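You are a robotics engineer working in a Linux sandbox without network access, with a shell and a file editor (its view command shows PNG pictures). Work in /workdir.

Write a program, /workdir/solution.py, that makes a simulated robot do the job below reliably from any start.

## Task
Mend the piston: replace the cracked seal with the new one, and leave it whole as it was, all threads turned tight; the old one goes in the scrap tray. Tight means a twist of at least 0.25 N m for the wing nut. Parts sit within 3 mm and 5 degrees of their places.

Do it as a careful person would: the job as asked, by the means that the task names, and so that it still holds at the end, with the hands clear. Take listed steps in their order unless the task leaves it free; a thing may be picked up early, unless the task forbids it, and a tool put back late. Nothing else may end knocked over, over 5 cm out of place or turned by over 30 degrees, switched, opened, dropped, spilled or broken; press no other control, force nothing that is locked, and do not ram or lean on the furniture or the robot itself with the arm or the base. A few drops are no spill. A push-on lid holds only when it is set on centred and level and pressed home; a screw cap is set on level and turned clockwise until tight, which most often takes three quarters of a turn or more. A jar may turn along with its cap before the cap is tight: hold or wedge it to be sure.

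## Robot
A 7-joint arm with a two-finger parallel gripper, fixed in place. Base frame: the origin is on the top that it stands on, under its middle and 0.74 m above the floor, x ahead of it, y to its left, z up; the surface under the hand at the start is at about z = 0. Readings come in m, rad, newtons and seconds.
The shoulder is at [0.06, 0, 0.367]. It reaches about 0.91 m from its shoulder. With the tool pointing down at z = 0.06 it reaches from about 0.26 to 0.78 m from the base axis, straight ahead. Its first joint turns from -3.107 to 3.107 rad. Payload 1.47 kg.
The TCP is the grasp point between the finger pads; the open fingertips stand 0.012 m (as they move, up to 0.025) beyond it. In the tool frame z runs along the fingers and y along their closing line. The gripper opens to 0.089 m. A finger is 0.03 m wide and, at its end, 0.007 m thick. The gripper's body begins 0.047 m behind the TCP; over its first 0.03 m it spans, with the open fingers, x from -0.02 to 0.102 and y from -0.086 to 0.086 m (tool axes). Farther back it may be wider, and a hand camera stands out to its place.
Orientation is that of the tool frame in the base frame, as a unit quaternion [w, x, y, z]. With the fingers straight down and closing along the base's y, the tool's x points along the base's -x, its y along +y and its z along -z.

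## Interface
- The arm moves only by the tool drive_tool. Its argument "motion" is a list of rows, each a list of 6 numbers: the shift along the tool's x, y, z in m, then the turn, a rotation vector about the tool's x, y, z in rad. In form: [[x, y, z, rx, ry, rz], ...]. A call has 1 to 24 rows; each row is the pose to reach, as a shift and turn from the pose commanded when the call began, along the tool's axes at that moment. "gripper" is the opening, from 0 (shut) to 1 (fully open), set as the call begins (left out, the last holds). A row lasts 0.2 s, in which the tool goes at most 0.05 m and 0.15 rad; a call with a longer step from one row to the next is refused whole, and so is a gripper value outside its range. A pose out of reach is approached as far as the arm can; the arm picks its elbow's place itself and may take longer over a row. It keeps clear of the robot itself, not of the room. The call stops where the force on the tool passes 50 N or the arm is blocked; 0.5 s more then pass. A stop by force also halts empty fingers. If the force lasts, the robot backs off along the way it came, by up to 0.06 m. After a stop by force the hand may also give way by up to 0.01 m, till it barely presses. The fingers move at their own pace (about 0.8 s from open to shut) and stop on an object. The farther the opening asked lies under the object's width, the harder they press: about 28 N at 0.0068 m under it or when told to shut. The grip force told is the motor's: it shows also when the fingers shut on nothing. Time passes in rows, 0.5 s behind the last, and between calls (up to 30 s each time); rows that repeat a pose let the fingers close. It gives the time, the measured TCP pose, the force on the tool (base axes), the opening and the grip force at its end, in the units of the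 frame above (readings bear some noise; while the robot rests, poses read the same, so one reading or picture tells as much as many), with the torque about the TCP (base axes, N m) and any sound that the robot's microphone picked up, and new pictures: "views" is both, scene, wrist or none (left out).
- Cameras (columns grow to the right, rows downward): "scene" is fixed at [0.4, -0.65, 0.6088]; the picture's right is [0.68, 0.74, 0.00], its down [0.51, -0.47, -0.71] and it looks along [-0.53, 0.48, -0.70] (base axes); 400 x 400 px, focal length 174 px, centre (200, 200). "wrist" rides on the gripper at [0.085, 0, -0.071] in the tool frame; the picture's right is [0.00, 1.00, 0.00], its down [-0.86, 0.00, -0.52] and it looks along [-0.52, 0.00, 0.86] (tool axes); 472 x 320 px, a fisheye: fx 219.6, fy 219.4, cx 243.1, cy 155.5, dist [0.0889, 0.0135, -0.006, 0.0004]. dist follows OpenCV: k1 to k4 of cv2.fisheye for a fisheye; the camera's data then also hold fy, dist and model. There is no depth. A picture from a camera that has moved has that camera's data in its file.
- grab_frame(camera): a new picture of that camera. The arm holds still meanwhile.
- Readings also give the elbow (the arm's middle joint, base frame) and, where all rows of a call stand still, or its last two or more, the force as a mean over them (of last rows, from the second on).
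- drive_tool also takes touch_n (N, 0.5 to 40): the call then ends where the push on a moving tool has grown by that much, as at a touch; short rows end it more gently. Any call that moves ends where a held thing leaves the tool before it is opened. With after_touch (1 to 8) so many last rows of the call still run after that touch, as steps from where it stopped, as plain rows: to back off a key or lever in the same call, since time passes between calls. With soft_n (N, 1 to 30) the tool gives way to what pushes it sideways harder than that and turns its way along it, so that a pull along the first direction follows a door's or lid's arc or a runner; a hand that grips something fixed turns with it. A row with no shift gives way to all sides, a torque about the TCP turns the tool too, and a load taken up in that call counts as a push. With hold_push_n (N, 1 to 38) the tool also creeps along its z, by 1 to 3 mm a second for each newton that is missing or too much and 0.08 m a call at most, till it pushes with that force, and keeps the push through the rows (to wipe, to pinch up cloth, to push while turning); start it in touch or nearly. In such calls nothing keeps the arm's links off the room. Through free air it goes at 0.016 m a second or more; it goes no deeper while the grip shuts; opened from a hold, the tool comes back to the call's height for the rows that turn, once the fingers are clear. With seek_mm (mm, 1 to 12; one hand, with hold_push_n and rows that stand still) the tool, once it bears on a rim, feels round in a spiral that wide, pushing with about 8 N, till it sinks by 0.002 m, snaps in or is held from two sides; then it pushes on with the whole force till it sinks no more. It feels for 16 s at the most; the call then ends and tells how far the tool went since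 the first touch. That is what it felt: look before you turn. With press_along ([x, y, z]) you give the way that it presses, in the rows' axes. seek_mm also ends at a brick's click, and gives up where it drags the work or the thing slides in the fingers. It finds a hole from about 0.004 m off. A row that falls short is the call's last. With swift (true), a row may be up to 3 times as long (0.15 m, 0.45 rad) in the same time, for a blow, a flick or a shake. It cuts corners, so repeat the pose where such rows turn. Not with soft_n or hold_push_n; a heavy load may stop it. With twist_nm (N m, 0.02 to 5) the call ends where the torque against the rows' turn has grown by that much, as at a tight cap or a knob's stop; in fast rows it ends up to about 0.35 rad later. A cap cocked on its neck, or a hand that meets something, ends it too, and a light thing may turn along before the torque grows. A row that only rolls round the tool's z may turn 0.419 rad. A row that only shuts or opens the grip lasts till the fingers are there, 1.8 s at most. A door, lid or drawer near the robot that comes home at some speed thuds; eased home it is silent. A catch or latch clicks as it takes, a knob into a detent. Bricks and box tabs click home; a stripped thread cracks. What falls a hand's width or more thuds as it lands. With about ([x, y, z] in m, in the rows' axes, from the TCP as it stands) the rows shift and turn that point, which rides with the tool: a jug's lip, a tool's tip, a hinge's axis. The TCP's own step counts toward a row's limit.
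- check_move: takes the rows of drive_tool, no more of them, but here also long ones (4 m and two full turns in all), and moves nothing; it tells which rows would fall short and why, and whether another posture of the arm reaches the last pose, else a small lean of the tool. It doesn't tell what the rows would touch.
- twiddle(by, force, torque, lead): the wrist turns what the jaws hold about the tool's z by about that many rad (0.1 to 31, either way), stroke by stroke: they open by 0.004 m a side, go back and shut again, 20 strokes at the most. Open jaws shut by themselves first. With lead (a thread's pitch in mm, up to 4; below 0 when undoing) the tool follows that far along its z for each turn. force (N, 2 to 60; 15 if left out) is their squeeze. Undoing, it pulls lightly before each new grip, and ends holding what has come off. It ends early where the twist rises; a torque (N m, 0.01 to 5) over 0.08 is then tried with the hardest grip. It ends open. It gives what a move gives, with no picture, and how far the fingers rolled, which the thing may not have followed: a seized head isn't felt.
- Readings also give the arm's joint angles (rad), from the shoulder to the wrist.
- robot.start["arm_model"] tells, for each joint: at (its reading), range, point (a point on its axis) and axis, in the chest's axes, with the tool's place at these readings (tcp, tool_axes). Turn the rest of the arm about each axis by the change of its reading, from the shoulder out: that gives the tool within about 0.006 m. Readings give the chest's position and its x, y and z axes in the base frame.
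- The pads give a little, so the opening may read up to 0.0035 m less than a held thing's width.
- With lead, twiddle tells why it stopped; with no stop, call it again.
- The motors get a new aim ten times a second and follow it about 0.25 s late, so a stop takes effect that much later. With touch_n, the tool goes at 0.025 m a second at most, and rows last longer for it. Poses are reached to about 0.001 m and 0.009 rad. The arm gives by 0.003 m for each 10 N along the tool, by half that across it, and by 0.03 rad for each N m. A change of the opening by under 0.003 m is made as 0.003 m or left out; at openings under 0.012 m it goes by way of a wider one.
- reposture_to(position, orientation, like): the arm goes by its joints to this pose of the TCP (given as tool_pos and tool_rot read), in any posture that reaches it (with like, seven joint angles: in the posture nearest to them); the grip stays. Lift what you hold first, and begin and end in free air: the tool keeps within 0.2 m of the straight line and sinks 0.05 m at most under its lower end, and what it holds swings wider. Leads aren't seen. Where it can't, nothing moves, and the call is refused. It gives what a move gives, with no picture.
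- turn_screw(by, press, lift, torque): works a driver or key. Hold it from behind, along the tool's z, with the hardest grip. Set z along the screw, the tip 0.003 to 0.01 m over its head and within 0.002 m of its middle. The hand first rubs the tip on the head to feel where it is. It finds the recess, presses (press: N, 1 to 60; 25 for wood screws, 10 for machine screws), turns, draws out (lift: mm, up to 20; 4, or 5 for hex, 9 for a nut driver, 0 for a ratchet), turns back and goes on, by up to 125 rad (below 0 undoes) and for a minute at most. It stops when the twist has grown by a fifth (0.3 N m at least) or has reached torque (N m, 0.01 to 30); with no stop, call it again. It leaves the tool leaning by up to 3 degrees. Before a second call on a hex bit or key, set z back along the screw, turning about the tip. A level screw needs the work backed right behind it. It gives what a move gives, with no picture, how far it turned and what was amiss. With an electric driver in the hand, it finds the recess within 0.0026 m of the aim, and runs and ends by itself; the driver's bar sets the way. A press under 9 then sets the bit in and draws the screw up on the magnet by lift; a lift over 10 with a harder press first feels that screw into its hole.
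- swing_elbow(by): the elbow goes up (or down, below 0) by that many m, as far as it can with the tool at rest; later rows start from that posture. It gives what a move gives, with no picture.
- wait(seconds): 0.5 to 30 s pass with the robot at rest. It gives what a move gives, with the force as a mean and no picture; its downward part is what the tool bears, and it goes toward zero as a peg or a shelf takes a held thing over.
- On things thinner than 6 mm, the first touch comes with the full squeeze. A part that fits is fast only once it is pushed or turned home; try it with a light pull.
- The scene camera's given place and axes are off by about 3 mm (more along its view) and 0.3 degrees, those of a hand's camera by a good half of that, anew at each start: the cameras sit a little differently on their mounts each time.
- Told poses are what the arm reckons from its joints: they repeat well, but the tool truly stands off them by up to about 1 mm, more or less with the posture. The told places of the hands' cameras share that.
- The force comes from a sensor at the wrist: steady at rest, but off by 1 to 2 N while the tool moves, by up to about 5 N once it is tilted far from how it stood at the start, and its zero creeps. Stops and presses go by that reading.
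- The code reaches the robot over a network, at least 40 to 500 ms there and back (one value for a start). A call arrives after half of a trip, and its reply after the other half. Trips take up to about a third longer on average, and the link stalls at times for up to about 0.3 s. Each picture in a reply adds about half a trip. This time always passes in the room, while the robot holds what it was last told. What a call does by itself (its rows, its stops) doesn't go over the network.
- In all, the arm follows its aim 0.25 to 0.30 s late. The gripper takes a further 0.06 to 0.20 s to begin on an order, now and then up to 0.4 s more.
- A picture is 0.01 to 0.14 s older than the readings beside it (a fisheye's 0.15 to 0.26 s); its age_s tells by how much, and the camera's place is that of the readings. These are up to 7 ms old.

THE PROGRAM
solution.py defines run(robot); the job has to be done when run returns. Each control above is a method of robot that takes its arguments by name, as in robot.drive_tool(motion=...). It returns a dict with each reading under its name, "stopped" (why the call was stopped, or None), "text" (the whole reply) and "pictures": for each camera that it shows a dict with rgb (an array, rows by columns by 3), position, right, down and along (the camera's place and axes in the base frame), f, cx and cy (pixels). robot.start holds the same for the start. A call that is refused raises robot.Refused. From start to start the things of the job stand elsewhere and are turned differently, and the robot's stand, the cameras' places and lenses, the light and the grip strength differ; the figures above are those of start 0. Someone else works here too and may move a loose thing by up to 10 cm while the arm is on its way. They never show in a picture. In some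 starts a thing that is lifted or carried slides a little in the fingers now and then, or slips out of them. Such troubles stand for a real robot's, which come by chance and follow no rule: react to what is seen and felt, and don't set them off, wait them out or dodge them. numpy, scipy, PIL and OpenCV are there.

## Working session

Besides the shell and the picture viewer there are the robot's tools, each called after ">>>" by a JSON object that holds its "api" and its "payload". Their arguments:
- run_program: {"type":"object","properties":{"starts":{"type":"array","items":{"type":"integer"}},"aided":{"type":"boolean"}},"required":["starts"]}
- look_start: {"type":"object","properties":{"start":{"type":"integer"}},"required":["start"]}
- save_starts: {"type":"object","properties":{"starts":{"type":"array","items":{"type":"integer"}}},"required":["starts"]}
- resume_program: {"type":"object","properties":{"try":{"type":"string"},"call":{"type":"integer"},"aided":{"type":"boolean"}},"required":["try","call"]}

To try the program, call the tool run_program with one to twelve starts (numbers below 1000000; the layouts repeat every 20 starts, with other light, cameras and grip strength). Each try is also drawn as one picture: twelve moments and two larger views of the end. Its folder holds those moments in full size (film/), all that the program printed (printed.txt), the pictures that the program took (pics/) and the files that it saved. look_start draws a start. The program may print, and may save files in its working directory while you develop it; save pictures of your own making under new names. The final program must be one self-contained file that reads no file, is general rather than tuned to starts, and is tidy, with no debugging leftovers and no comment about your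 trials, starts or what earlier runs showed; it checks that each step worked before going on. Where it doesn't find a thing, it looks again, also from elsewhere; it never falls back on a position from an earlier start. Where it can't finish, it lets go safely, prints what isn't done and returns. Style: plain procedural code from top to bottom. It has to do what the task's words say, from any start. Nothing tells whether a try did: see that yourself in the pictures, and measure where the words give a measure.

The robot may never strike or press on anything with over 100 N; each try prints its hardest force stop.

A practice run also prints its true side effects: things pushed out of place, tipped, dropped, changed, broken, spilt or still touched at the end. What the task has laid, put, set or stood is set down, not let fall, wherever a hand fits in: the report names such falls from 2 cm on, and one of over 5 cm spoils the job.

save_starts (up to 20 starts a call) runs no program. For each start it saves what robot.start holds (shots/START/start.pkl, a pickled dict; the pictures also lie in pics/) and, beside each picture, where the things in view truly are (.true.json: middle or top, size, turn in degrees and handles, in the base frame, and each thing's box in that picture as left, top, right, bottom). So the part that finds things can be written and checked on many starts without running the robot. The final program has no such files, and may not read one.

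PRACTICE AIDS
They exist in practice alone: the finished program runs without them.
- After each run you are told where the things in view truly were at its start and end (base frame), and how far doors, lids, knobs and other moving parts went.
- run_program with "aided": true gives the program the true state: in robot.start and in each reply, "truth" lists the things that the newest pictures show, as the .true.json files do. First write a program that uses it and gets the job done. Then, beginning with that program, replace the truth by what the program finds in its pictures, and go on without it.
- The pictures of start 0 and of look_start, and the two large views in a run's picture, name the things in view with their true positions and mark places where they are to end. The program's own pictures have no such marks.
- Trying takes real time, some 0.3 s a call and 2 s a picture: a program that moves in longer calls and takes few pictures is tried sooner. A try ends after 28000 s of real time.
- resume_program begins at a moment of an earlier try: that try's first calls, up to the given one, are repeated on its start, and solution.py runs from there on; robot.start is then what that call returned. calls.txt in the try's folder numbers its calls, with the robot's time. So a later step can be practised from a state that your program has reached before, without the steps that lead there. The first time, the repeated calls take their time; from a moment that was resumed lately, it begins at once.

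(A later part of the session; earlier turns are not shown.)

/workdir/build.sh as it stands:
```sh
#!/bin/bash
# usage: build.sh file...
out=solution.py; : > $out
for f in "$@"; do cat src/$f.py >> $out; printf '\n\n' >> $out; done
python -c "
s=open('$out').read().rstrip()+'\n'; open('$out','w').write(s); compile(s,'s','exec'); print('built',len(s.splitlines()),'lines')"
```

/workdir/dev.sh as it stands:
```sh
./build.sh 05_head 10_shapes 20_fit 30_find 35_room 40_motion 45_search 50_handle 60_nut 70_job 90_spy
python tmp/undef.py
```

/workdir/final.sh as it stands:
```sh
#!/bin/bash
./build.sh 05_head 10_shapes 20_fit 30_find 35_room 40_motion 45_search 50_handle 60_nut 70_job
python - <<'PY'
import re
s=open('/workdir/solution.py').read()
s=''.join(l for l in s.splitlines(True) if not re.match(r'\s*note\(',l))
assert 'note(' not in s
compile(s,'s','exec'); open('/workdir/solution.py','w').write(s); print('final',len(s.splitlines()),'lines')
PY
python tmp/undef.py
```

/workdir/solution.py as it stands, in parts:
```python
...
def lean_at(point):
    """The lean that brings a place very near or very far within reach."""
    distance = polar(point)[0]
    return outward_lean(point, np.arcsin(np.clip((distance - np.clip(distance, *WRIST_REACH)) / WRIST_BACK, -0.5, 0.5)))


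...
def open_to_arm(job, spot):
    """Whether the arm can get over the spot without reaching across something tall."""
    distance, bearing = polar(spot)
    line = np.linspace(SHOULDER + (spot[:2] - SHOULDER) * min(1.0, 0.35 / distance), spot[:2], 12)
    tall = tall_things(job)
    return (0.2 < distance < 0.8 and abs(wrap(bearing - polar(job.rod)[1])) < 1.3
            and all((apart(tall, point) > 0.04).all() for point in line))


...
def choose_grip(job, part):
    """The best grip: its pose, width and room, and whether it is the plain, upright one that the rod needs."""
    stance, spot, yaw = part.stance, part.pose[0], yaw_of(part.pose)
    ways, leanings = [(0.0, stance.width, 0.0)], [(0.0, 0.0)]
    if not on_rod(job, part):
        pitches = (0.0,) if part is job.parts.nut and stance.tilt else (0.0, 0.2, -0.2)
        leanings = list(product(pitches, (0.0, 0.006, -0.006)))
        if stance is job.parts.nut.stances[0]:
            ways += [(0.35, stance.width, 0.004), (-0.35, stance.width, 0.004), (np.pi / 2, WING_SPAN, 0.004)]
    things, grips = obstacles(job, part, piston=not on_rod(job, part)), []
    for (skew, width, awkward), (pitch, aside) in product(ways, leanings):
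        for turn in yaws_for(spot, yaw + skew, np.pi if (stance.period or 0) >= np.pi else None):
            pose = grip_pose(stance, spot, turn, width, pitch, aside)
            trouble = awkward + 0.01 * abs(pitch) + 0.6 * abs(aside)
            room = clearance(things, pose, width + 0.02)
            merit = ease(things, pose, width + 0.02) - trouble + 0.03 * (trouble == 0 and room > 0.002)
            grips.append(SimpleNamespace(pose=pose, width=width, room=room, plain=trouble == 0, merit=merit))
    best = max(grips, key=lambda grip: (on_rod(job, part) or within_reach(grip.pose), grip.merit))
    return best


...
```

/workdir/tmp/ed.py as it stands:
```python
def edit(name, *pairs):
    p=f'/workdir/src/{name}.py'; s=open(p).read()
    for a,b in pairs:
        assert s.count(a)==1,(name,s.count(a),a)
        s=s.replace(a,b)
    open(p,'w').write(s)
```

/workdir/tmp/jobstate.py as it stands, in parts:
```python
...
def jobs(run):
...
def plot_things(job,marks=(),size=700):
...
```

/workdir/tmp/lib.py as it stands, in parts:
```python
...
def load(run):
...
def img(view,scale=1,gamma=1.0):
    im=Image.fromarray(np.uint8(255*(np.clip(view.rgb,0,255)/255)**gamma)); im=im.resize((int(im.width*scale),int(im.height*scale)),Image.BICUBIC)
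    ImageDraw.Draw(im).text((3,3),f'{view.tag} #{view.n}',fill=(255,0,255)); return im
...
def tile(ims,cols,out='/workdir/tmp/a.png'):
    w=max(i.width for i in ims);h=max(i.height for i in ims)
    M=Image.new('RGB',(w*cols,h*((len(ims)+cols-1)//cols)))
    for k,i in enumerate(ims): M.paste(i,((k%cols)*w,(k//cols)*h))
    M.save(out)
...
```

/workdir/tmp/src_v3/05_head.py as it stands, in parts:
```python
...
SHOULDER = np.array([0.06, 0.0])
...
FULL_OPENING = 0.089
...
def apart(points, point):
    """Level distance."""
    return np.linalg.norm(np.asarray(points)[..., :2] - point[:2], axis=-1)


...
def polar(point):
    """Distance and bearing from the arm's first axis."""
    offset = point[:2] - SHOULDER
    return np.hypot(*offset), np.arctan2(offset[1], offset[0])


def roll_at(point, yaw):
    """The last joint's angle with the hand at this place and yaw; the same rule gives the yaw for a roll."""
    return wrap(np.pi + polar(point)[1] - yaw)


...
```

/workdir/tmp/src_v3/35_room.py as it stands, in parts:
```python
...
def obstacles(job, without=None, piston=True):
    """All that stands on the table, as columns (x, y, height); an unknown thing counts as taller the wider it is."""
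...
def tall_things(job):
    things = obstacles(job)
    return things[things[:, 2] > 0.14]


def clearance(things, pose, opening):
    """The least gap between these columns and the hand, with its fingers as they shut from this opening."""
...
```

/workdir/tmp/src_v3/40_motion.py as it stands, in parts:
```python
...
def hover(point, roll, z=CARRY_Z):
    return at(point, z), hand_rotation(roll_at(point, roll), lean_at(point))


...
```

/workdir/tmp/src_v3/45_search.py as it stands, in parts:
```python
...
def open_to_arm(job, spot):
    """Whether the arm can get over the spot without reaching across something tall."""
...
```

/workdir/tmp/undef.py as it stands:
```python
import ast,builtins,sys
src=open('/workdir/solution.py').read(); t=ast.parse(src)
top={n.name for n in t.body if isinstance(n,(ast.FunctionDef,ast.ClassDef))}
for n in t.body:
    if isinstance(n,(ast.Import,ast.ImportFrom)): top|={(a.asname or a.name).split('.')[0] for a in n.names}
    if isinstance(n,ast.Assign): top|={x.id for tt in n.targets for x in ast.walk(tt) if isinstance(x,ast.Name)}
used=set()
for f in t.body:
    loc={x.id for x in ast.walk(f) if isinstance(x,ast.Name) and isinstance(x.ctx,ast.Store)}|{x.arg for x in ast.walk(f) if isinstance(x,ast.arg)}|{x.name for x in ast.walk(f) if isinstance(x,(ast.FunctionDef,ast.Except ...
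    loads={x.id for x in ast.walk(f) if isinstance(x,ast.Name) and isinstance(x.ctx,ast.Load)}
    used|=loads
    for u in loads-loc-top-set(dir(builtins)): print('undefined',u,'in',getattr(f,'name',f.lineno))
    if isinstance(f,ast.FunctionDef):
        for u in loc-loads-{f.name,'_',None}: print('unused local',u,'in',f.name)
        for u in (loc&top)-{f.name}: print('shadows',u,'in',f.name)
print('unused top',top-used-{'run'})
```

View /workdir/runs/028_start212/film.png

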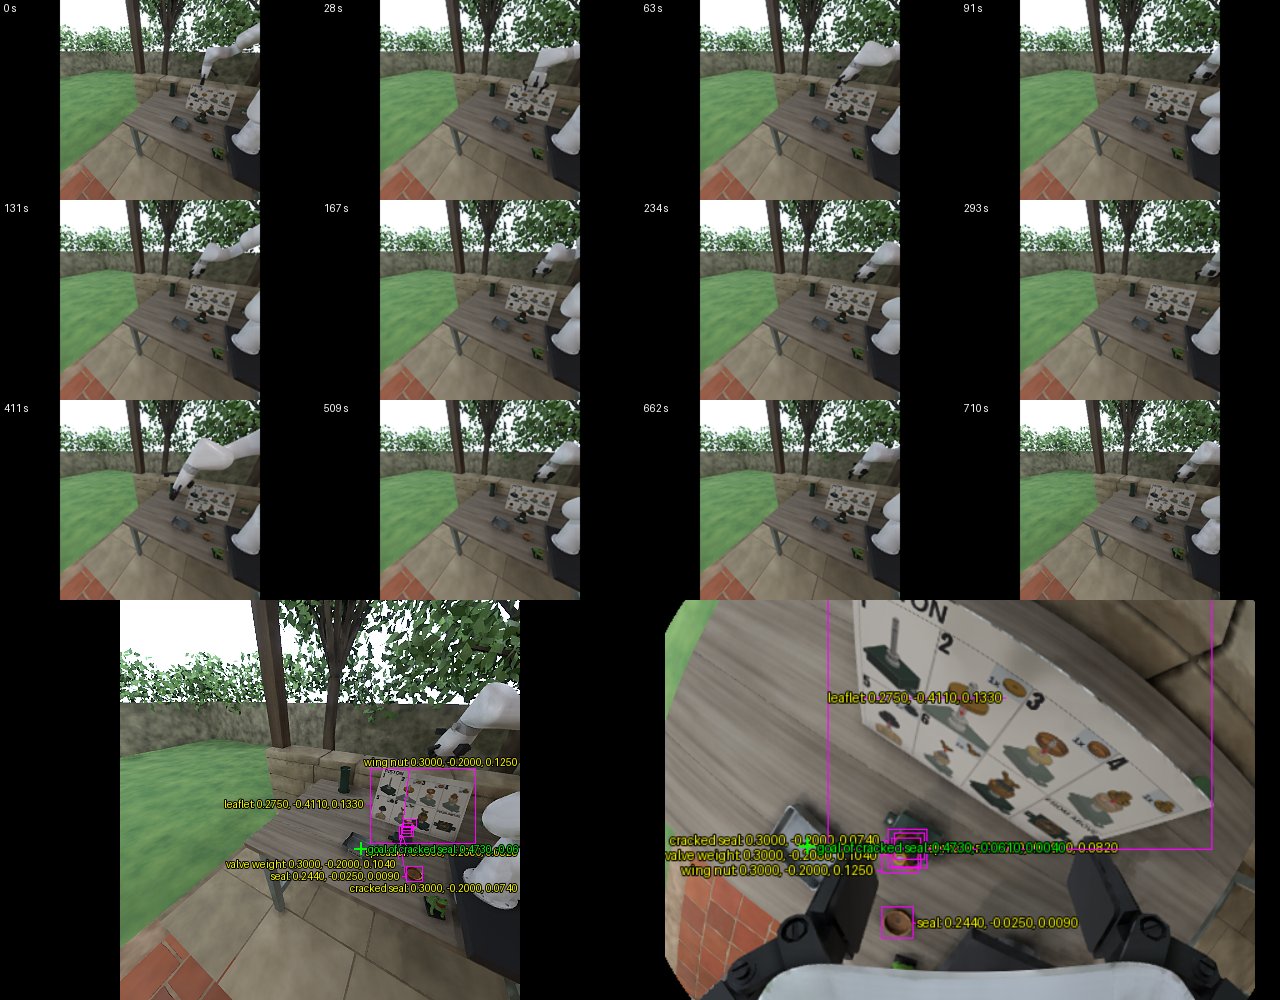

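```bash
cd /workdir && ls runs/028_start212 runs/028_start212/pics | head -40; ls runs/028_start212/pics | wc -l; head -c 2500 runs/028_start212/calls.txt; cat tmp/lib.py
```

```text
runs/028_start212:
calls.txt
film
film.png
pics
printed.txt
solution.py

runs/028_start212/pics:
000_scene.json
000_scene.png
000_wrist.json
000_wrist.png
005_wrist.json
005_wrist.png
007_wrist.json
007_wrist.png
010_wrist.json
010_wrist.png
012_wrist.json
012_wrist.png
015_wrist.json
015_wrist.png
019_wrist.json
019_wrist.png
024_wrist.json
024_wrist.png
028_wrist.json
028_wrist.png
030_wrist.json
030_wrist.png
036_wrist.json
036_wrist.png
038_wrist.json
038_wrist.png
041_wrist.json
041_wrist.png
043_wrist.json
043_wrist.png
046_wrist.json
358
1 1.0 s drive_tool
2 4.4 s reposture_to
3 6.0 s drive_tool
4 6.8 s drive_tool
5 8.3 s drive_tool
6 9.1 s drive_tool
7 11.5 s drive_tool
8 13.1 s drive_tool
9 15.8 s drive_tool
10 16.8 s drive_tool
11 18.3 s drive_tool
12 19.1 s drive_tool
13 28.3 s drive_tool
14 29.7 s drive_tool
15 30.5 s drive_tool
16 32.0 s drive_tool
17 33.3 s reposture_to
18 35.7 s drive_tool
19 36.5 s drive_tool
20 37.4 s drive_tool
21 40.2 s drive_tool
22 41.0 s drive_tool
23 44.0 s drive_tool
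24 44.9 s drive_tool
25 48.1 s drive_tool
26 49.6 s reposture_to
27 53.1 s drive_tool
28 53.9 s drive_tool
29 55.4 s drive_tool
30 56.2 s drive_tool
31 58.1 s drive_tool
32 59.0 s drive_tool
33 60.9 s drive_tool
34 61.7 s drive_tool
35 63.2 s drive_tool
36 64.1 s drive_tool
37 66.6 s drive_tool
38 67.4 s drive_tool
39 68.8 s drive_tool
40 69.7 s drive_tool
41 72.1 s drive_tool
42 72.9 s drive_tool
43 75.6 s drive_tool
44 76.4 s drive_tool
45 78.7 s drive_tool
46 79.5 s drive_tool
47 85.3 s drive_tool
48 86.2 s drive_tool
49 88.2 s reposture_to
50 91.5 s drive_tool
51 92.3 s drive_tool
52 94.0 s drive_tool
53 94.9 s drive_tool
54 96.7 s drive_tool
55 97.5 s drive_tool
56 99.0 s drive_tool
57 99.8 s drive_tool
58 102.0 s drive_tool
59 108.2 s drive_tool
60 114.6 s drive_tool
61 115.4 s drive_tool
62 118.7 s drive_tool
63 119.5 s drive_tool
64 122.2 s drive_tool
65 124.2 s drive_tool
66 125.0 s drive_tool
67 127.3 s drive_tool
68 128.2 s drive_tool
69 130.6 s drive_tool
70 131.4 s drive_tool
71 134.1 s drive_tool
72 135.7 s drive_tool
73 137.1 s drive_tool
74 137.9 s drive_tool
75 140.6 s drive_tool
76 141.4 s drive_tool
77 142.9 s drive_tool
78 143.7 s drive_tool
79 145.6 s drive_tool
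80 146.4 s drive_tool
81 147.9 s reposture_to
82 149.7 s drive_tool
83 150.6 s drive_tool
84 152.2 s drive_tool
85 153.0 s drive_tool
86 158.5 s drive_tool
87 159.4 s drive_tool
88 161.4 s reposture_to
89 164.3 s drive_tool
90 165.1 s drive_tool
91 166.9 s drive_tool
92 167.8 s drive_tool
93 169.9 s drive_tool
94 170.7 s drive_tool
95 172.2 s drive_tool
96 173.0 s drive_tool
97 175.2 s drive_tool
98 178.2 s drive_tool
99 179.0 s drive_tool
100 182.3 s drive_tool
101 183.1 s drive_tool
102 185.0 s drive_tool
103 187.0 s drive_tool
104 187.8 s drive_tool
105 189.3 s drive_tool
106 190.1 s drive_tool
107 192.6 s drive_tool
108 194.2 s drive_tool
109 196.0 s drive_tool
110 196.9 s drive_tool
111 198.3 s drive_tool
112 199.2 s drive_tool
113 202.5 s drive_tool
114 204.1 s drive_tool
115 205.6 s drive_tool
116 206.4 s drimport pickle,sys,glob,os
for f in ('05_head','10_shapes','20_fit'): exec(open(f'/workdir/src/{f}.py').read())
from PIL import Image, ImageDraw
def load(run):
    R=pickle.load(open((f'/workdir/runs/{run}record.pkl' if run.endswith('/') else glob.glob(f'/workdir/runs/{run}*/record.pkl')[0]),'rb'))
    st=R[0][2]; bracket=(pose_of(st)[1]@CAMERA_IN_HAND)@camera_axes(st['pictures']['wrist'])
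    mount=np.zeros(6); out=[]; rod=None
    for tag,n,r in R:
        if tag=='job': continue
        if tag=='mount': mount=r['mount']; rod=r['rod']; continue
        if 'wrist' in r['pictures'] and 'tool_pos' in r:
            v=make_view(r['pictures']['wrist'],r,bracket); v.tag=tag; v.n=n; v.truth={t['name']:t for t in r.get('truth',[]) if 'centre' in t}; v.r=r; out.append(v)
    return out,mount,rod
def img(view,scale=1,gamma=1.0):
    im=Image.fromarray(np.uint8(255*(np.clip(view.rgb,0,255)/255)**gamma)); im=im.resize((int(im.width*scale),int(im.height*scale)),Image.BICUBIC)
    ImageDraw.Draw(im).text((3,3),f'{view.tag} #{view.n}',fill=(255,0,255)); return im
def overlay(shape,pose,view,mount,size=110,scale=5,dots=True):
    pts,n=outline(shape,pose,view,mount); px=project(view,placed(pose,pts if len(pts) else shape.points),mount); c=np.round((px.min(0)+px.max(0))/2).astype(int)-size//2
    im=Image.fromarray(np.uint8(255*(view.rgb/255)**0.7)).crop((c[0],c[1],c[0]+size,c[1]+size)).resize((int(size*scale),)*2,Image.BICUBIC); d=ImageDraw.Draw(im)
    if dots:
        for p in (px-c+0.5)*scale: d.ellipse([p[0]-.7,p[1]-.7,p[0]+.7,p[1]+.7],fill=(255,0,0))
    return im
def tile(ims,cols,out='/workdir/tmp/a.png'):
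    w=max(i.width for i in ims);h=max(i.height for i in ims)
    M=Image.new('RGB',(w*cols,h*((len(ims)+cols-1)//cols)))
    for k,i in enumerate(ims): M.paste(i,((k%cols)*w,(k//cols)*h))
    M.save(out)
def tpose(t): return at(t['centre'],t['foot_top_z'][0]), spin(np.radians(t['yaw']))
RUNS=['014_start0/','013_start1/','013_start2/','013_start3/','013_start4/','013_start5/','013_start6/','013_start7/','014_start8/','014_start9/','014_start10/','014_start11/','013_start12/','014_start13/','014_start14/','014_start15/','014_start16/','014_start17/','014_start18/','014_start19/']
def truth_at(V,k):
    T={}
    for v in V[:k+1]: T.update(v.truth)
    return T
```

```bash
cd /workdir && cat runs/028_start212/pics/036_wrist.json | head -c 900; echo; cat tmp/jobstate.py; ls runs | grep -E "start(12|32|52)$"
```

```text
{"position": [0.3141, -0.4509, 0.4821], "right": [-0.8707, -0.4918, 0.0015], "down": [-0.4887, 0.8655, 0.1095], "along": [-0.0551, 0.0947, -0.994], "f": 219.6, "cx": 243.1, "cy": 155.5, "fy": 219.4, "dist": [0.0889, 0.0135, -0.006, 0.0004], "model": "fisheye", "age_s": 0.198}
import base64, zlib
for f in ('30_find','35_room','40_motion','45_search','50_handle'): exec(open(f'/workdir/src/{f}.py').read())
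def note(*a): pass
def jobs(run):
    R=pickle.load(open(f'/workdir/runs/{run}record.pkl','rb')); out=[]
    for tag,n,r in R:
        if tag!='job': continue
        st=pickle.loads(zlib.decompress(base64.b64decode(r['state']))); P=make_parts()
        for k,d in st.pop('parts').items():
            p=getattr(P,k); p.pose,p.in_hand,p.seen_in_hand,p.held_width,p.stance=d['pose'],d['in_hand'],d['seen_in_hand'],d['held_width'],(p.stances+p.leanings)[d['stance']]
        out.append(SimpleNamespace(**st,parts=P,n=n,tag=r['tag'],why=r['why']))
    return out
def plot_things(job,marks=(),size=700):
    T=obstacles(job); im=Image.new('RGB',(size,size),(255,255,255)); d=ImageDraw.Draw(im)
    f=lambda p:(size/2+(p[0]-job.rod[0])*size/1.0,size/2-(p[1]-job.rod[1])*size/1.0)
    for t in T[np.argsort(T[:,2])]:
        x,y=f(t); h=t[2]; c=(255,0,0) if h>0.14 else (255,160,0) if h>0.07 else (0,160,0) if h>0.035 else (120,120,255); d.rectangle([x-2,y-2,x+2,y+2],fill=c)
    for m in marks:
        x,y=f(m); d.ellipse([x-6,y-6,x+6,y+6],outline=(0,0,0),width=2)
    return im
010_start12
013_start12
017_start12
025_start52
```

```bash
cd /workdir && ./dev.sh && python -c "
import numpy as np
print(np.hypot(0.244-0.06,-0.025))"
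```

```text
built 1493 lines
unused local job in turning_grip
unused top set()
0.1856906028855526
```

>>> {"api": "run_program", "payload": {"starts": [212,213], "aided": true}}

```text
start 212: the program ran to its end; ended at 685 s after 404 calls; force stops 0; side effects: none; picture: runs/029_start212/film.png
truly, at the start (base frame, m): piston body middle [0.3, -0.2, 0.059], turned -180.0 degrees; seal middle [0.244, -0.025, 0.009], turned -71.0 degrees; spreader middle [0.3, -0.2, 0.082], turned -180.0 degrees; valve weight middle [0.3, -0.2, 0.104], turned -180.0 degrees; wing nut middle [0.3, -0.2, 0.125], turned -180.0 degrees; cracked seal middle [0.3, -0.2, 0.074], turned -180.0 degrees; scrap tray top [0.473, -0.061, 0.004], turned 170.0 degrees; leaflet middle [0.275, -0.411, 0.133], turned 178.0 degrees
truly, at the end (base frame, m): seal middle [0.244, -0.025, 0.009], turned -71.0 degrees; spreader middle [0.3, -0.2, 0.082], turned -180.0 degrees; valve weight middle [0.3, -0.2, 0.104], turned -180.0 degrees; wing nut middle [0.3, -0.2, 0.125], turned -180.0 degrees; cracked seal middle [0.3, -0.2, 0.074], turned -180.0 degrees; scrap tray top [0.473, -0.061, 0.004], turned 170.0 degrees; leaflet middle [0.275, -0.411, 0.133], turned 178.0 degrees
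Setback: the seal is not to be seen.
Setback: the seal is not to be seen.
Setback: the seal is not to be seen.
Setback: the seal is not to be seen.
Setback: the seal is not to be seen.
Setback: the seal is not to be seen.
Setback: the seal is not to be seen.
Setback: the seal is not to be seen.
Setback: the seal is not to be seen.
Setback: the seal is not to be seen.
Stopped, as the seal could not be handled. Not done: find the new seal; take off the wing nut; take off the valve weight; take off the spreader; put the cracked seal in the scrap tray; fit the new seal; fit the spreader; fit the valve weight; tighten the wing nut; see that the cracked seal is still in the tray.

start 213: the program ran to its end; ended at 872 s after 395 calls; force stops 0; side effects: none; picture: runs/029_start213/film.png
truly, at the start (base frame, m): seal middle [0.313, -0.444, 0.009], turned -3.0 degrees; spreader middle [0.177, -0.46, 0.082], turned 135.0 degrees; valve weight middle [0.177, -0.46, 0.104], turned 135.0 degrees; wing nut middle [0.177, -0.46, 0.125], turned 135.0 degrees; cracked seal middle [0.177, -0.46, 0.074], turned 135.0 degrees; scrap tray top [0.245, -0.674, 0.004], turned 130.0 degrees; scrap tray middle [0.245, -0.674, 0.016], turned 130.0 degrees; leaflet middle [-0.015, -0.758, 0.133], turned 132.0 degrees
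truly, at the end (base frame, m): seal middle [0.176, -0.459, 0.074], turned -18.0 degrees; spreader middle [0.176, -0.459, 0.082], turned 134.0 degrees; valve weight middle [0.177, -0.459, 0.104], turned 164.0 degrees; wing nut middle [0.177, -0.46, 0.125], turned 146.0 degrees; cracked seal middle [0.243, -0.671, 0.013], turned 71.0 degrees; scrap tray top [0.245, -0.674, 0.004], turned 130.0 degrees; frog middle [0.29, -0.177, 0.038], turned 147.0 degrees
Setback: the part slipped out of the fingers.
The piston is mended.
```

```bash
cd /workdir && grep -m3 "^spots" runs/029_start212/log.txt | cut -c1-400; grep -B3 -A3 "SETBACK" runs/029_start213/log.txt | cut -c1-170; cat > tmp/t212.py <<'EOF'
exec(open('/workdir/tmp/lib.py').read()); exec(open('/workdir/tmp/jobstate.py').read())
J=jobs('029_start212/'); job=J[1]
spot=np.array([0.244,-0.025,0])
print('polar',polar(spot),'open',open_to_arm(job,spot),'nearest tall',apart(tall_things(job),spot).min())
things=obstacles(job); away=np.arctan2(*(job.rod - spot)[1::-1])
poses = [hover(spot, roll) for roll in sorted(np.clip(roll_at(spot, away + np.array([-0.7, 0.7])), -2.6, 2.6))]
print([clearance(things,p,FULL_OPENING) for p in poses])
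V,m,rod=load('029_start212/')
tile([plot_things(job,[spot,np.r_[SHOULDER,0]],640),img(V[13],1.35)],2)
EOF
python tmp/t212.py
```

```text
spots seal [(([243., -23.]), 0.55), (([  81., -553.]), 0.06), (([ 198., -358.]), 0.06), (([ -24., -628.]), 0.05), (([ -12., -650.]), 0.05), (([ 156., -480.]), 0.05), (([196., 172.]), 0.04), (([268., 175.]), 0.04)]
spots seal [(([241., -25.]), 0.64), (([ 188., -395.]), 0.12), (([  76., -605.]), 0.11), (([  43., -520.]), 0.09), (([ -62., -588.]), 0.06), (([ -84., -573.]), 0.05), (([ -84., -600.]), 0.05), (([ 208., -380.]), 0.04)]
spots seal [(([243., -23.]), 0.4), (([556., 175.]), 0.04), (([ 103., -440.]), 0.04), (([728., 220.]), 0.03), (([ 103., -518.]), 0.02), (([ 276., -430.]), 0.02), (([ 188., -475.]), 0.02), (([  13., -470.]), 0.02)]
   #140 drive 327.1 [ 176.1 -458.8  109.9] y105 l0 0.0241 [0.2, -0.7, -0.1] 0.02 
   #141 drive 328.0 [ 176.1 -458.8  109.8] y105 l0 0.0241 [0.4, -0.7, -0.1] 0.02 
   #142 drive 330.7 [ 176.  -458.7  144.9] y105 l0 0.0096 [0.2, -0.7, -1.4] -0.03 stopped in row 9: the held thing left the tool; the commanded pose is now the measured o
SETBACK the part slipped out of the fingers
   #143 drive 332.8 [ 177.2 -459.1  144.8] y105 l0 0.0364 [0.0, -0.6, -0.1] -0.01 
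   #144 drive 333.9 [ 177.5 -459.2  185.2] y105 l0 0.0364 [-0.5, -0.4, -0.6] 0.0 
   #145 drive 336.0 [ 175.4 -458.6  184.7] y156 l0 0.0888 [0.0, -0.5, -0.2] -0.01 
polar (np.float64(0.1856906028855526), np.float64(-0.1350426303466142)) open False nearest tall 0.15889948643421148
[0.09866321780464832, 0.09664700508287583]
```

View /workdir/tmp/a.png

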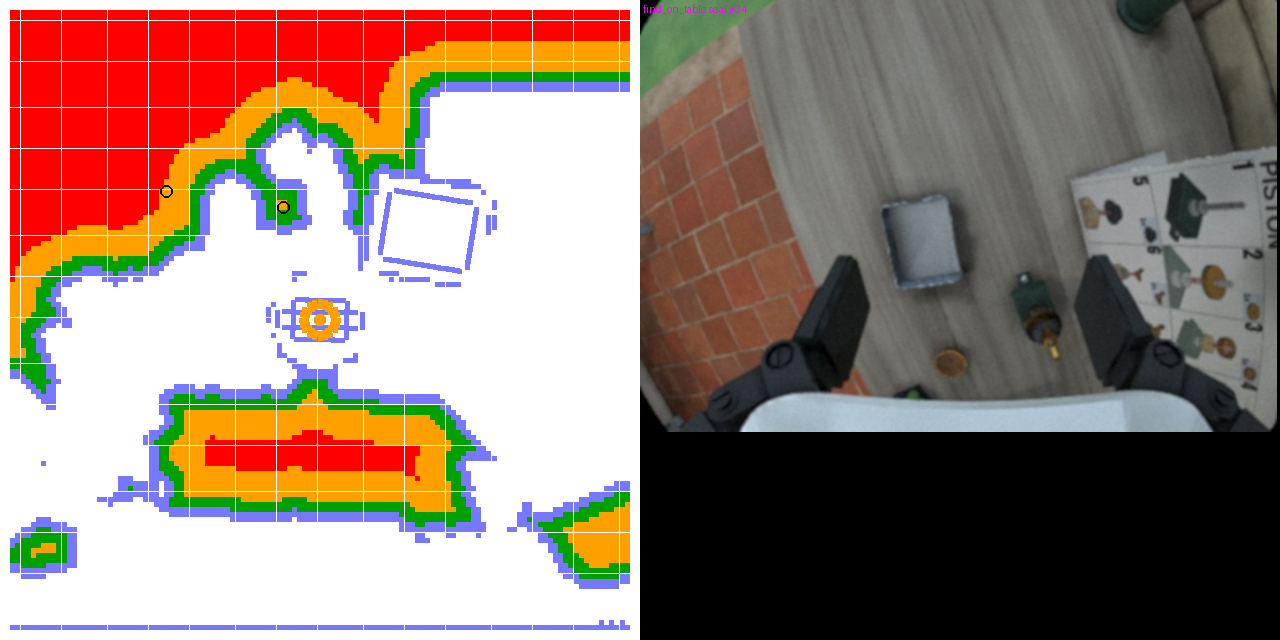

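```bash
cd /workdir && grep -A22 "===== fit_on seal" runs/025_start52/log.txt | cut -c1-200; echo; grep -A16 "===== fit_on seal" runs/017_start12/log.txt | cut -c1-200; grep -h "joint angles" -m1 runs/017_start12/printed.txt
```

```text
===== fit_on seal
grip seal 0.0082 0.0576 True [0. 0. 0.]
grip seal 0.0082 0.0576 True [0. 0. 0.]
   #204 drive 472.2 [244.8 -25.5 184. ] y180 l0 0.0888 [-0.6, 0.4, 0.0] 0.01 
   #205 drive 477.7 [244.7 -26.5  75.4] y180 l0 0.0888 [-0.7, 0.6, 0.0] 0.01 
   #206 drive 478.6 [244.6 -26.   75.6] y180 l0 0.0888 [-0.7, 0.6, -0.1] 0.01 
recognise seal 0 [243.8 -22.3   0. ] 0.0000 0.6934 0.3575
grip seal 0.0070 0.0576 True [0. 0. 0.]
   #207 drive 481.5 [243.7 -22.2  53.1] y165 l0 0.0775 [-0.5, 0.0, 0.2] 0.01 
   #208 drive 483.4 [243.3 -22.2  25.4] y165 l0 0.0775 [0.0, 0.4, -0.1] 0.0 
   #209 drive 485.2 [243.2 -22.1  25.6] y165 l0 0.0576 [-0.2, 0.4, 0.0] 0.0 
   #210 drive 486.0 [243.2 -22.1  25.6] y165 l0 0.0576 [-0.2, 0.5, -0.2] -0.01 
   #211 drive 488.2 [243.6 -21.7 184.7] y165 l0 0.0576 [0.1, 0.1, -0.3] 0.0 
      truth seal [0.244, -0.023, 0.169] -71.0000 1 [ 0.7  1.2 15.7]
   #212 drive 489.9 [243.4 -21.9 330.2] y165 l0 0.0576 [-0.3, 0.3, -0.2] 0.0 
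      truth seal [0.244, -0.022, 0.315] -71.0000 0 [ 0.6 -0.1 15.2]
   #213 repos 491.6 [243.5 -22.1 329.7] y166 l0 0.0576 [-0.5, 0.6, 0.1] 0.01 
   #214 drive 501.8 [ 298.6 -201.7  185.1] y135 l0 0.0576 [-0.4, 0.4, -0.2] 0.0 
      truth seal [0.3, -0.202, 0.169] -102.0000 1 [ 1.2 -0.7 16.1]
   #215 drive 502.8 [ 298.5 -200.3  175.8] y135 l0 0.0576 [0.0, 0.1, -0.3] 0.0 
      truth seal [0.3, -0.201, 0.16] -101.0000 0 [ 1.5 -0.5 15.8]
   #216 drive 503.8 [ 299.8 -201.8  158.4] y135 l1 0.0576 [-0.5, 0.0, -0.1] 0.0 
      truth seal [0.301, -0.203, 0.143] -101.0000 1 [ 1.6  0.2 15.4]

===== fit_on seal
grip seal 0.0063 0.0576 False [16000. 16000.    -0.]
   #181 drive 402.2 [250.  -30.  182.9] y135 0.0887 [0.2, 0.1, -0.6] 0.02 
   #182 drive 403.5 [250.4 -31.   78.6] y135 0.0887 [-0.1, -0.2, -0.2] 0.01 
   #183 drive 404.3 [250.5 -30.9  78.9] y135 0.0887 [0.1, 0.2, -0.4] 0.02 
recognise seal [244.4 -25.1   0. ] 0.0000 0.5946 0.4984
grip seal 0.0065 0.0576 False [16000. 16000.    -0.]
   #184 drive 405.9 [250.5 -31.2  56.8] y135 0.0779 [-0.1, -0.2, -0.2] 0.0 
   #185 drive 407.8 [250.6 -31.   27.7] y135 0.0779 [0.1, 0.2, -0.4] 0.03 
   #186 drive 409.7 [250.2 -30.6  28. ] y135 0.0575 [0.1, 0.1, -0.4] 0.02 
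   #187 drive 410.6 [250.2 -30.6  28. ] y135 0.0575 [0.1, 0.0, -0.3] 0.02 
in hand seal 0.4707
   #188 drive 412.6 [249.2 -30.9 184.8] y135 0.0575 [0.1, 0.1, -0.7] 0.01 
      truth seal [0.243, -0.025, 0.166] -71.0000 0 [-0.5  0.2 20.6]
   #189 drive 414.8 [ 413.8 -189.5  185.1] y150 0.0575 [-0.1, 0.1, -0.2] 0.02 
      truth seal [0.406, -0.185, 0.166] -56.0000 0 [-0.9 -0.1 21.1]
   #190 drive 416.3 [ 413.4 -188.2   63.1] y150 0.0575 [0.0, 0.3, -0.2] 0.02 
```

```bash
cd /workdir && python - <<'EOF'
exec(open('tmp/ed.py').read())
edit('45_search',("return (0.2 < distance < 0.8 and","return (0.13 < distance < 0.8 and"))
edit('50_handle',
("""        pitches = (0.0,) if part is job.parts.nut and stance.tilt else (0.0, 0.2, -0.2)
""",
"""        slant = max(0.2, 1.1 * np.linalg.norm(lean_at(spot)))
        pitches = (0.0,) if part is job.parts.nut and stance.tilt else (0.0, slant, -slant)
"""))
EOF
./dev.sh; grep -n "0.13 < distance\|slant" solution.py; grep -n "SABOTAGE =" solution.py
```

```text
built 1494 lines
unused local job in turning_grip
unused top set()
856:    return (0.13 < distance < 0.8 and abs(wrap(bearing - polar(job.rod)[1])) < 1.3
895:        slant = max(0.2, 1.1 * np.linalg.norm(lean_at(spot)))
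896:        pitches = (0.0,) if part is job.parts.nut and stance.tilt else (0.0, slant, -slant)
1413:SABOTAGE = 0.0
```

>>> {"api": "run_program", "payload": {"starts": [212,72,92,112,132,83], "aided": true}}

```text
start 212: the program ran to its end; ended at 978 s after 405 calls; force stops 0; side effects: none; picture: runs/030_start212/film.png
truly, at the start (base frame, m): piston body middle [0.3, -0.2, 0.059], turned -180.0 degrees; seal middle [0.244, -0.025, 0.009], turned -71.0 degrees; spreader middle [0.3, -0.2, 0.082], turned -180.0 degrees; valve weight middle [0.3, -0.2, 0.104], turned -180.0 degrees; wing nut middle [0.3, -0.2, 0.125], turned -180.0 degrees; cracked seal middle [0.3, -0.2, 0.074], turned -180.0 degrees; scrap tray top [0.473, -0.061, 0.004], turned 170.0 degrees; leaflet middle [0.275, -0.411, 0.133], turned 178.0 degrees
truly, at the end (base frame, m): seal middle [0.3, -0.2, 0.074], turned -132.0 degrees; spreader middle [0.3, -0.2, 0.082], turned 180.0 degrees; valve weight middle [0.3, -0.2, 0.104], turned 163.0 degrees; wing nut middle [0.3, -0.2, 0.125], turned -177.0 degrees; cracked seal middle [0.471, -0.062, 0.013], turned -54.0 degrees; scrap tray top [0.473, -0.061, 0.004], turned 170.0 degrees; leaflet middle [0.275, -0.411, 0.133], turned 178.0 degrees; scrap tray middle [0.473, -0.061, 0.016], turned 170.0 degrees
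The piston is mended.

start 72: the program ran to its end; ended at 1005 s after 436 calls; force stops 0; side effects: none; picture: runs/030_start72/film.png
truly, at the start (base frame, m): seal middle [0.244, -0.025, 0.009], turned -71.0 degrees; spreader middle [0.3, -0.2, 0.082], turned -180.0 degrees; valve weight middle [0.3, -0.2, 0.104], turned -180.0 degrees; wing nut middle [0.3, -0.2, 0.125], turned -180.0 degrees; cracked seal middle [0.3, -0.2, 0.074], turned -180.0 degrees; scrap tray top [0.473, -0.061, 0.004], turned 170.0 degrees; leaflet middle [0.275, -0.411, 0.133], turned 178.0 degrees
truly, at the end (base frame, m): seal middle [0.3, -0.2, 0.074], turned -71.0 degrees; spreader middle [0.3, -0.2, 0.082], turned 179.0 degrees; valve weight middle [0.3, -0.199, 0.104], turned 179.0 degrees; wing nut middle [0.3, -0.2, 0.125], turned 1.0 degrees; cracked seal middle [0.468, -0.061, 0.013], turned -55.0 degrees; scrap tray top [0.473, -0.061, 0.004], turned 170.0 degrees; leaflet middle [0.275, -0.411, 0.133], turned 178.0 degrees; scrap tray middle [0.473, -0.061, 0.016], turned 170.0 degrees
Setback: the seal is not where it was.
The piston is mended.

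start 92: the program ran to its end; ended at 1093 s after 434 calls; force stops 0; side effects: none; picture: runs/030_start92/film.png
truly, at the start (base frame, m): piston body middle [0.3, -0.2, 0.059], turned -180.0 degrees; seal middle [0.244, -0.025, 0.009], turned -71.0 degrees; spreader middle [0.3, -0.2, 0.082], turned -180.0 degrees; valve weight middle [0.3, -0.2, 0.104], turned -180.0 degrees; wing nut middle [0.3, -0.2, 0.125], turned -180.0 degrees; cracked seal middle [0.3, -0.2, 0.074], turned -180.0 degrees; scrap tray top [0.473, -0.061, 0.004], turned 170.0 degrees; leaflet middle [0.275, -0.411, 0.133], turned 178.0 degrees
truly, at the end (base frame, m): seal middle [0.299, -0.2, 0.074], turned -73.0 degrees; spreader middle [0.3, -0.2, 0.082], turned 179.0 degrees; valve weight middle [0.3, -0.2, 0.104], turned 157.0 degrees; wing nut middle [0.3, -0.2, 0.125], turned -176.0 degrees; cracked seal middle [0.47, -0.061, 0.013], turned -56.0 degrees; scrap tray top [0.473, -0.061, 0.004], turned 170.0 degrees; leaflet middle [0.275, -0.411, 0.133], turned 178.0 degrees; scrap tray middle [0.473, -0.061, 0.016], turned 170.0 degrees
Setback: the part slipped out of the fingers.
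The piston is mended.

start 112: the program ran to its end; ended at 1055 s after 410 calls; force stops 0; side effects: none; picture: runs/030_start112/film.png
truly, at the start (base frame, m): seal middle [0.244, -0.025, 0.009], turned -71.0 degrees; spreader middle [0.3, -0.2, 0.082], turned -180.0 degrees; valve weight middle [0.3, -0.2, 0.104], turned -180.0 degrees; wing nut middle [0.3, -0.2, 0.125], turned -180.0 degrees; cracked seal middle [0.3, -0.2, 0.074], turned -180.0 degrees; scrap tray top [0.473, -0.061, 0.004], turned 170.0 degrees; leaflet middle [0.275, -0.411, 0.133], turned 178.0 degrees; scrap tray middle [0.473, -0.061, 0.016], turned 170.0 degrees
truly, at the end (base frame, m): seal middle [0.3, -0.2, 0.074], turned -71.0 degrees; spreader middle [0.3, -0.2, 0.082], turned 119.0 degrees; valve weight middle [0.3, -0.2, 0.104], turned 149.0 degrees; wing nut middle [0.3, -0.2, 0.125], turned 5.0 degrees; cracked seal middle [0.47, -0.06, 0.013], turned -55.0 degrees; scrap tray top [0.473, -0.061, 0.004], turned 170.0 degrees; leaflet middle [0.275, -0.411, 0.133], turned 178.0 degrees; scrap tray middle [0.473, -0.061, 0.016], turned 170.0 degrees
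The piston is mended.

start 132: the program ran to its end; ended at 931 s after 424 calls; force stops 0; side effects: none; picture: runs/030_start132/film.png
truly, at the start (base frame, m): piston body middle [0.3, -0.2, 0.059], turned -180.0 degrees; seal middle [0.244, -0.025, 0.009], turned -71.0 degrees; spreader middle [0.3, -0.2, 0.082], turned -180.0 degrees; valve weight middle [0.3, -0.2, 0.104], turned -180.0 degrees; wing nut middle [0.3, -0.2, 0.125], turned -180.0 degrees; cracked seal middle [0.3, -0.2, 0.074], turned -180.0 degrees; scrap tray top [0.473, -0.061, 0.004], turned 170.0 degrees; frog middle [0.18, 0.08, 0.038], turned -168.0 degrees; scrap tray middle [0.473, -0.061, 0.016], turned 170.0 degrees
truly, at the end (base frame, m): seal middle [0.3, -0.2, 0.074], turned -87.0 degrees; spreader middle [0.3, -0.2, 0.082], turned 180.0 degrees; valve weight middle [0.3, -0.2, 0.104], turned 165.0 degrees; wing nut middle [0.3, -0.2, 0.125], turned -178.0 degrees; cracked seal middle [0.472, -0.06, 0.013], turned -54.0 degrees; scrap tray top [0.473, -0.061, 0.004], turned 170.0 degrees; leaflet middle [0.275, -0.411, 0.133], turned 178.0 degrees; scrap tray middle [0.473, -0.061, 0.016], turned 170.0 degrees
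The piston is mended.

start 83: the program ran to its end; ended at 854 s after 409 calls; force stops 0; side effects: none; picture: runs/030_start83/film.png
truly, at the start (base frame, m): seal middle [0.251, 0.235, 0.009], turned -157.0 degrees; spreader middle [0.45, 0.1, 0.082], turned -180.0 degrees; valve weight middle [0.45, 0.1, 0.104], turned -180.0 degrees; wing nut middle [0.45, 0.1, 0.125], turned -180.0 degrees; cracked seal middle [0.45, 0.1, 0.074], turned -180.0 degrees; scrap tray top [0.648, 0.15, 0.004], turned 173.0 degrees; leaflet middle [0.384, -0.147, 0.133], turned -169.0 degrees; scrap tray middle [0.648, 0.15, 0.016], turned 173.0 degrees
truly, at the end (base frame, m): seal middle [0.449, 0.1, 0.074], turned -172.0 degrees; spreader middle [0.449, 0.101, 0.082], turned 119.0 degrees; valve weight middle [0.45, 0.1, 0.104], turned 179.0 degrees; wing nut middle [0.45, 0.1, 0.125], turned -119.0 degrees; cracked seal middle [0.644, 0.149, 0.013], turned -112.0 degrees; scrap tray top [0.648, 0.15, 0.004], turned 173.0 degrees; leaflet middle [0.384, -0.147, 0.133], turned -169.0 degrees; scrap tray middle [0.648, 0.15, 0.016], turned 173.0 degrees
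Setback: the wing nut is not where it was.
The piston is mended.
```

```bash
cd /workdir && ./final.sh && awk 'length>120 {print FNR": "length}' solution.py; grep -n "open(\|pickle\|truth\|note(\|SABOT" solution.py; rm -rf tmp/src_v4; cp -r src tmp/src_v4; cp solution.py tmp/final_v4.py; diff tmp/final_v3.py solution.py
```

```text
built 1405 lines
final 1388 lines
unused local job in turning_grip
unused top set()
850c850
<     return (0.2 < distance < 0.8 and abs(wrap(bearing - polar(job.rod)[1])) < 1.3
---
>     return (0.13 < distance < 0.8 and abs(wrap(bearing - polar(job.rod)[1])) < 1.3
889c889,890
<         pitches = (0.0,) if part is job.parts.nut and stance.tilt else (0.0, 0.2, -0.2)
---
>         slant = max(0.2, 1.1 * np.linalg.norm(lean_at(spot)))
>         pitches = (0.0,) if part is job.parts.nut and stance.tilt else (0.0, slant, -slant)
```

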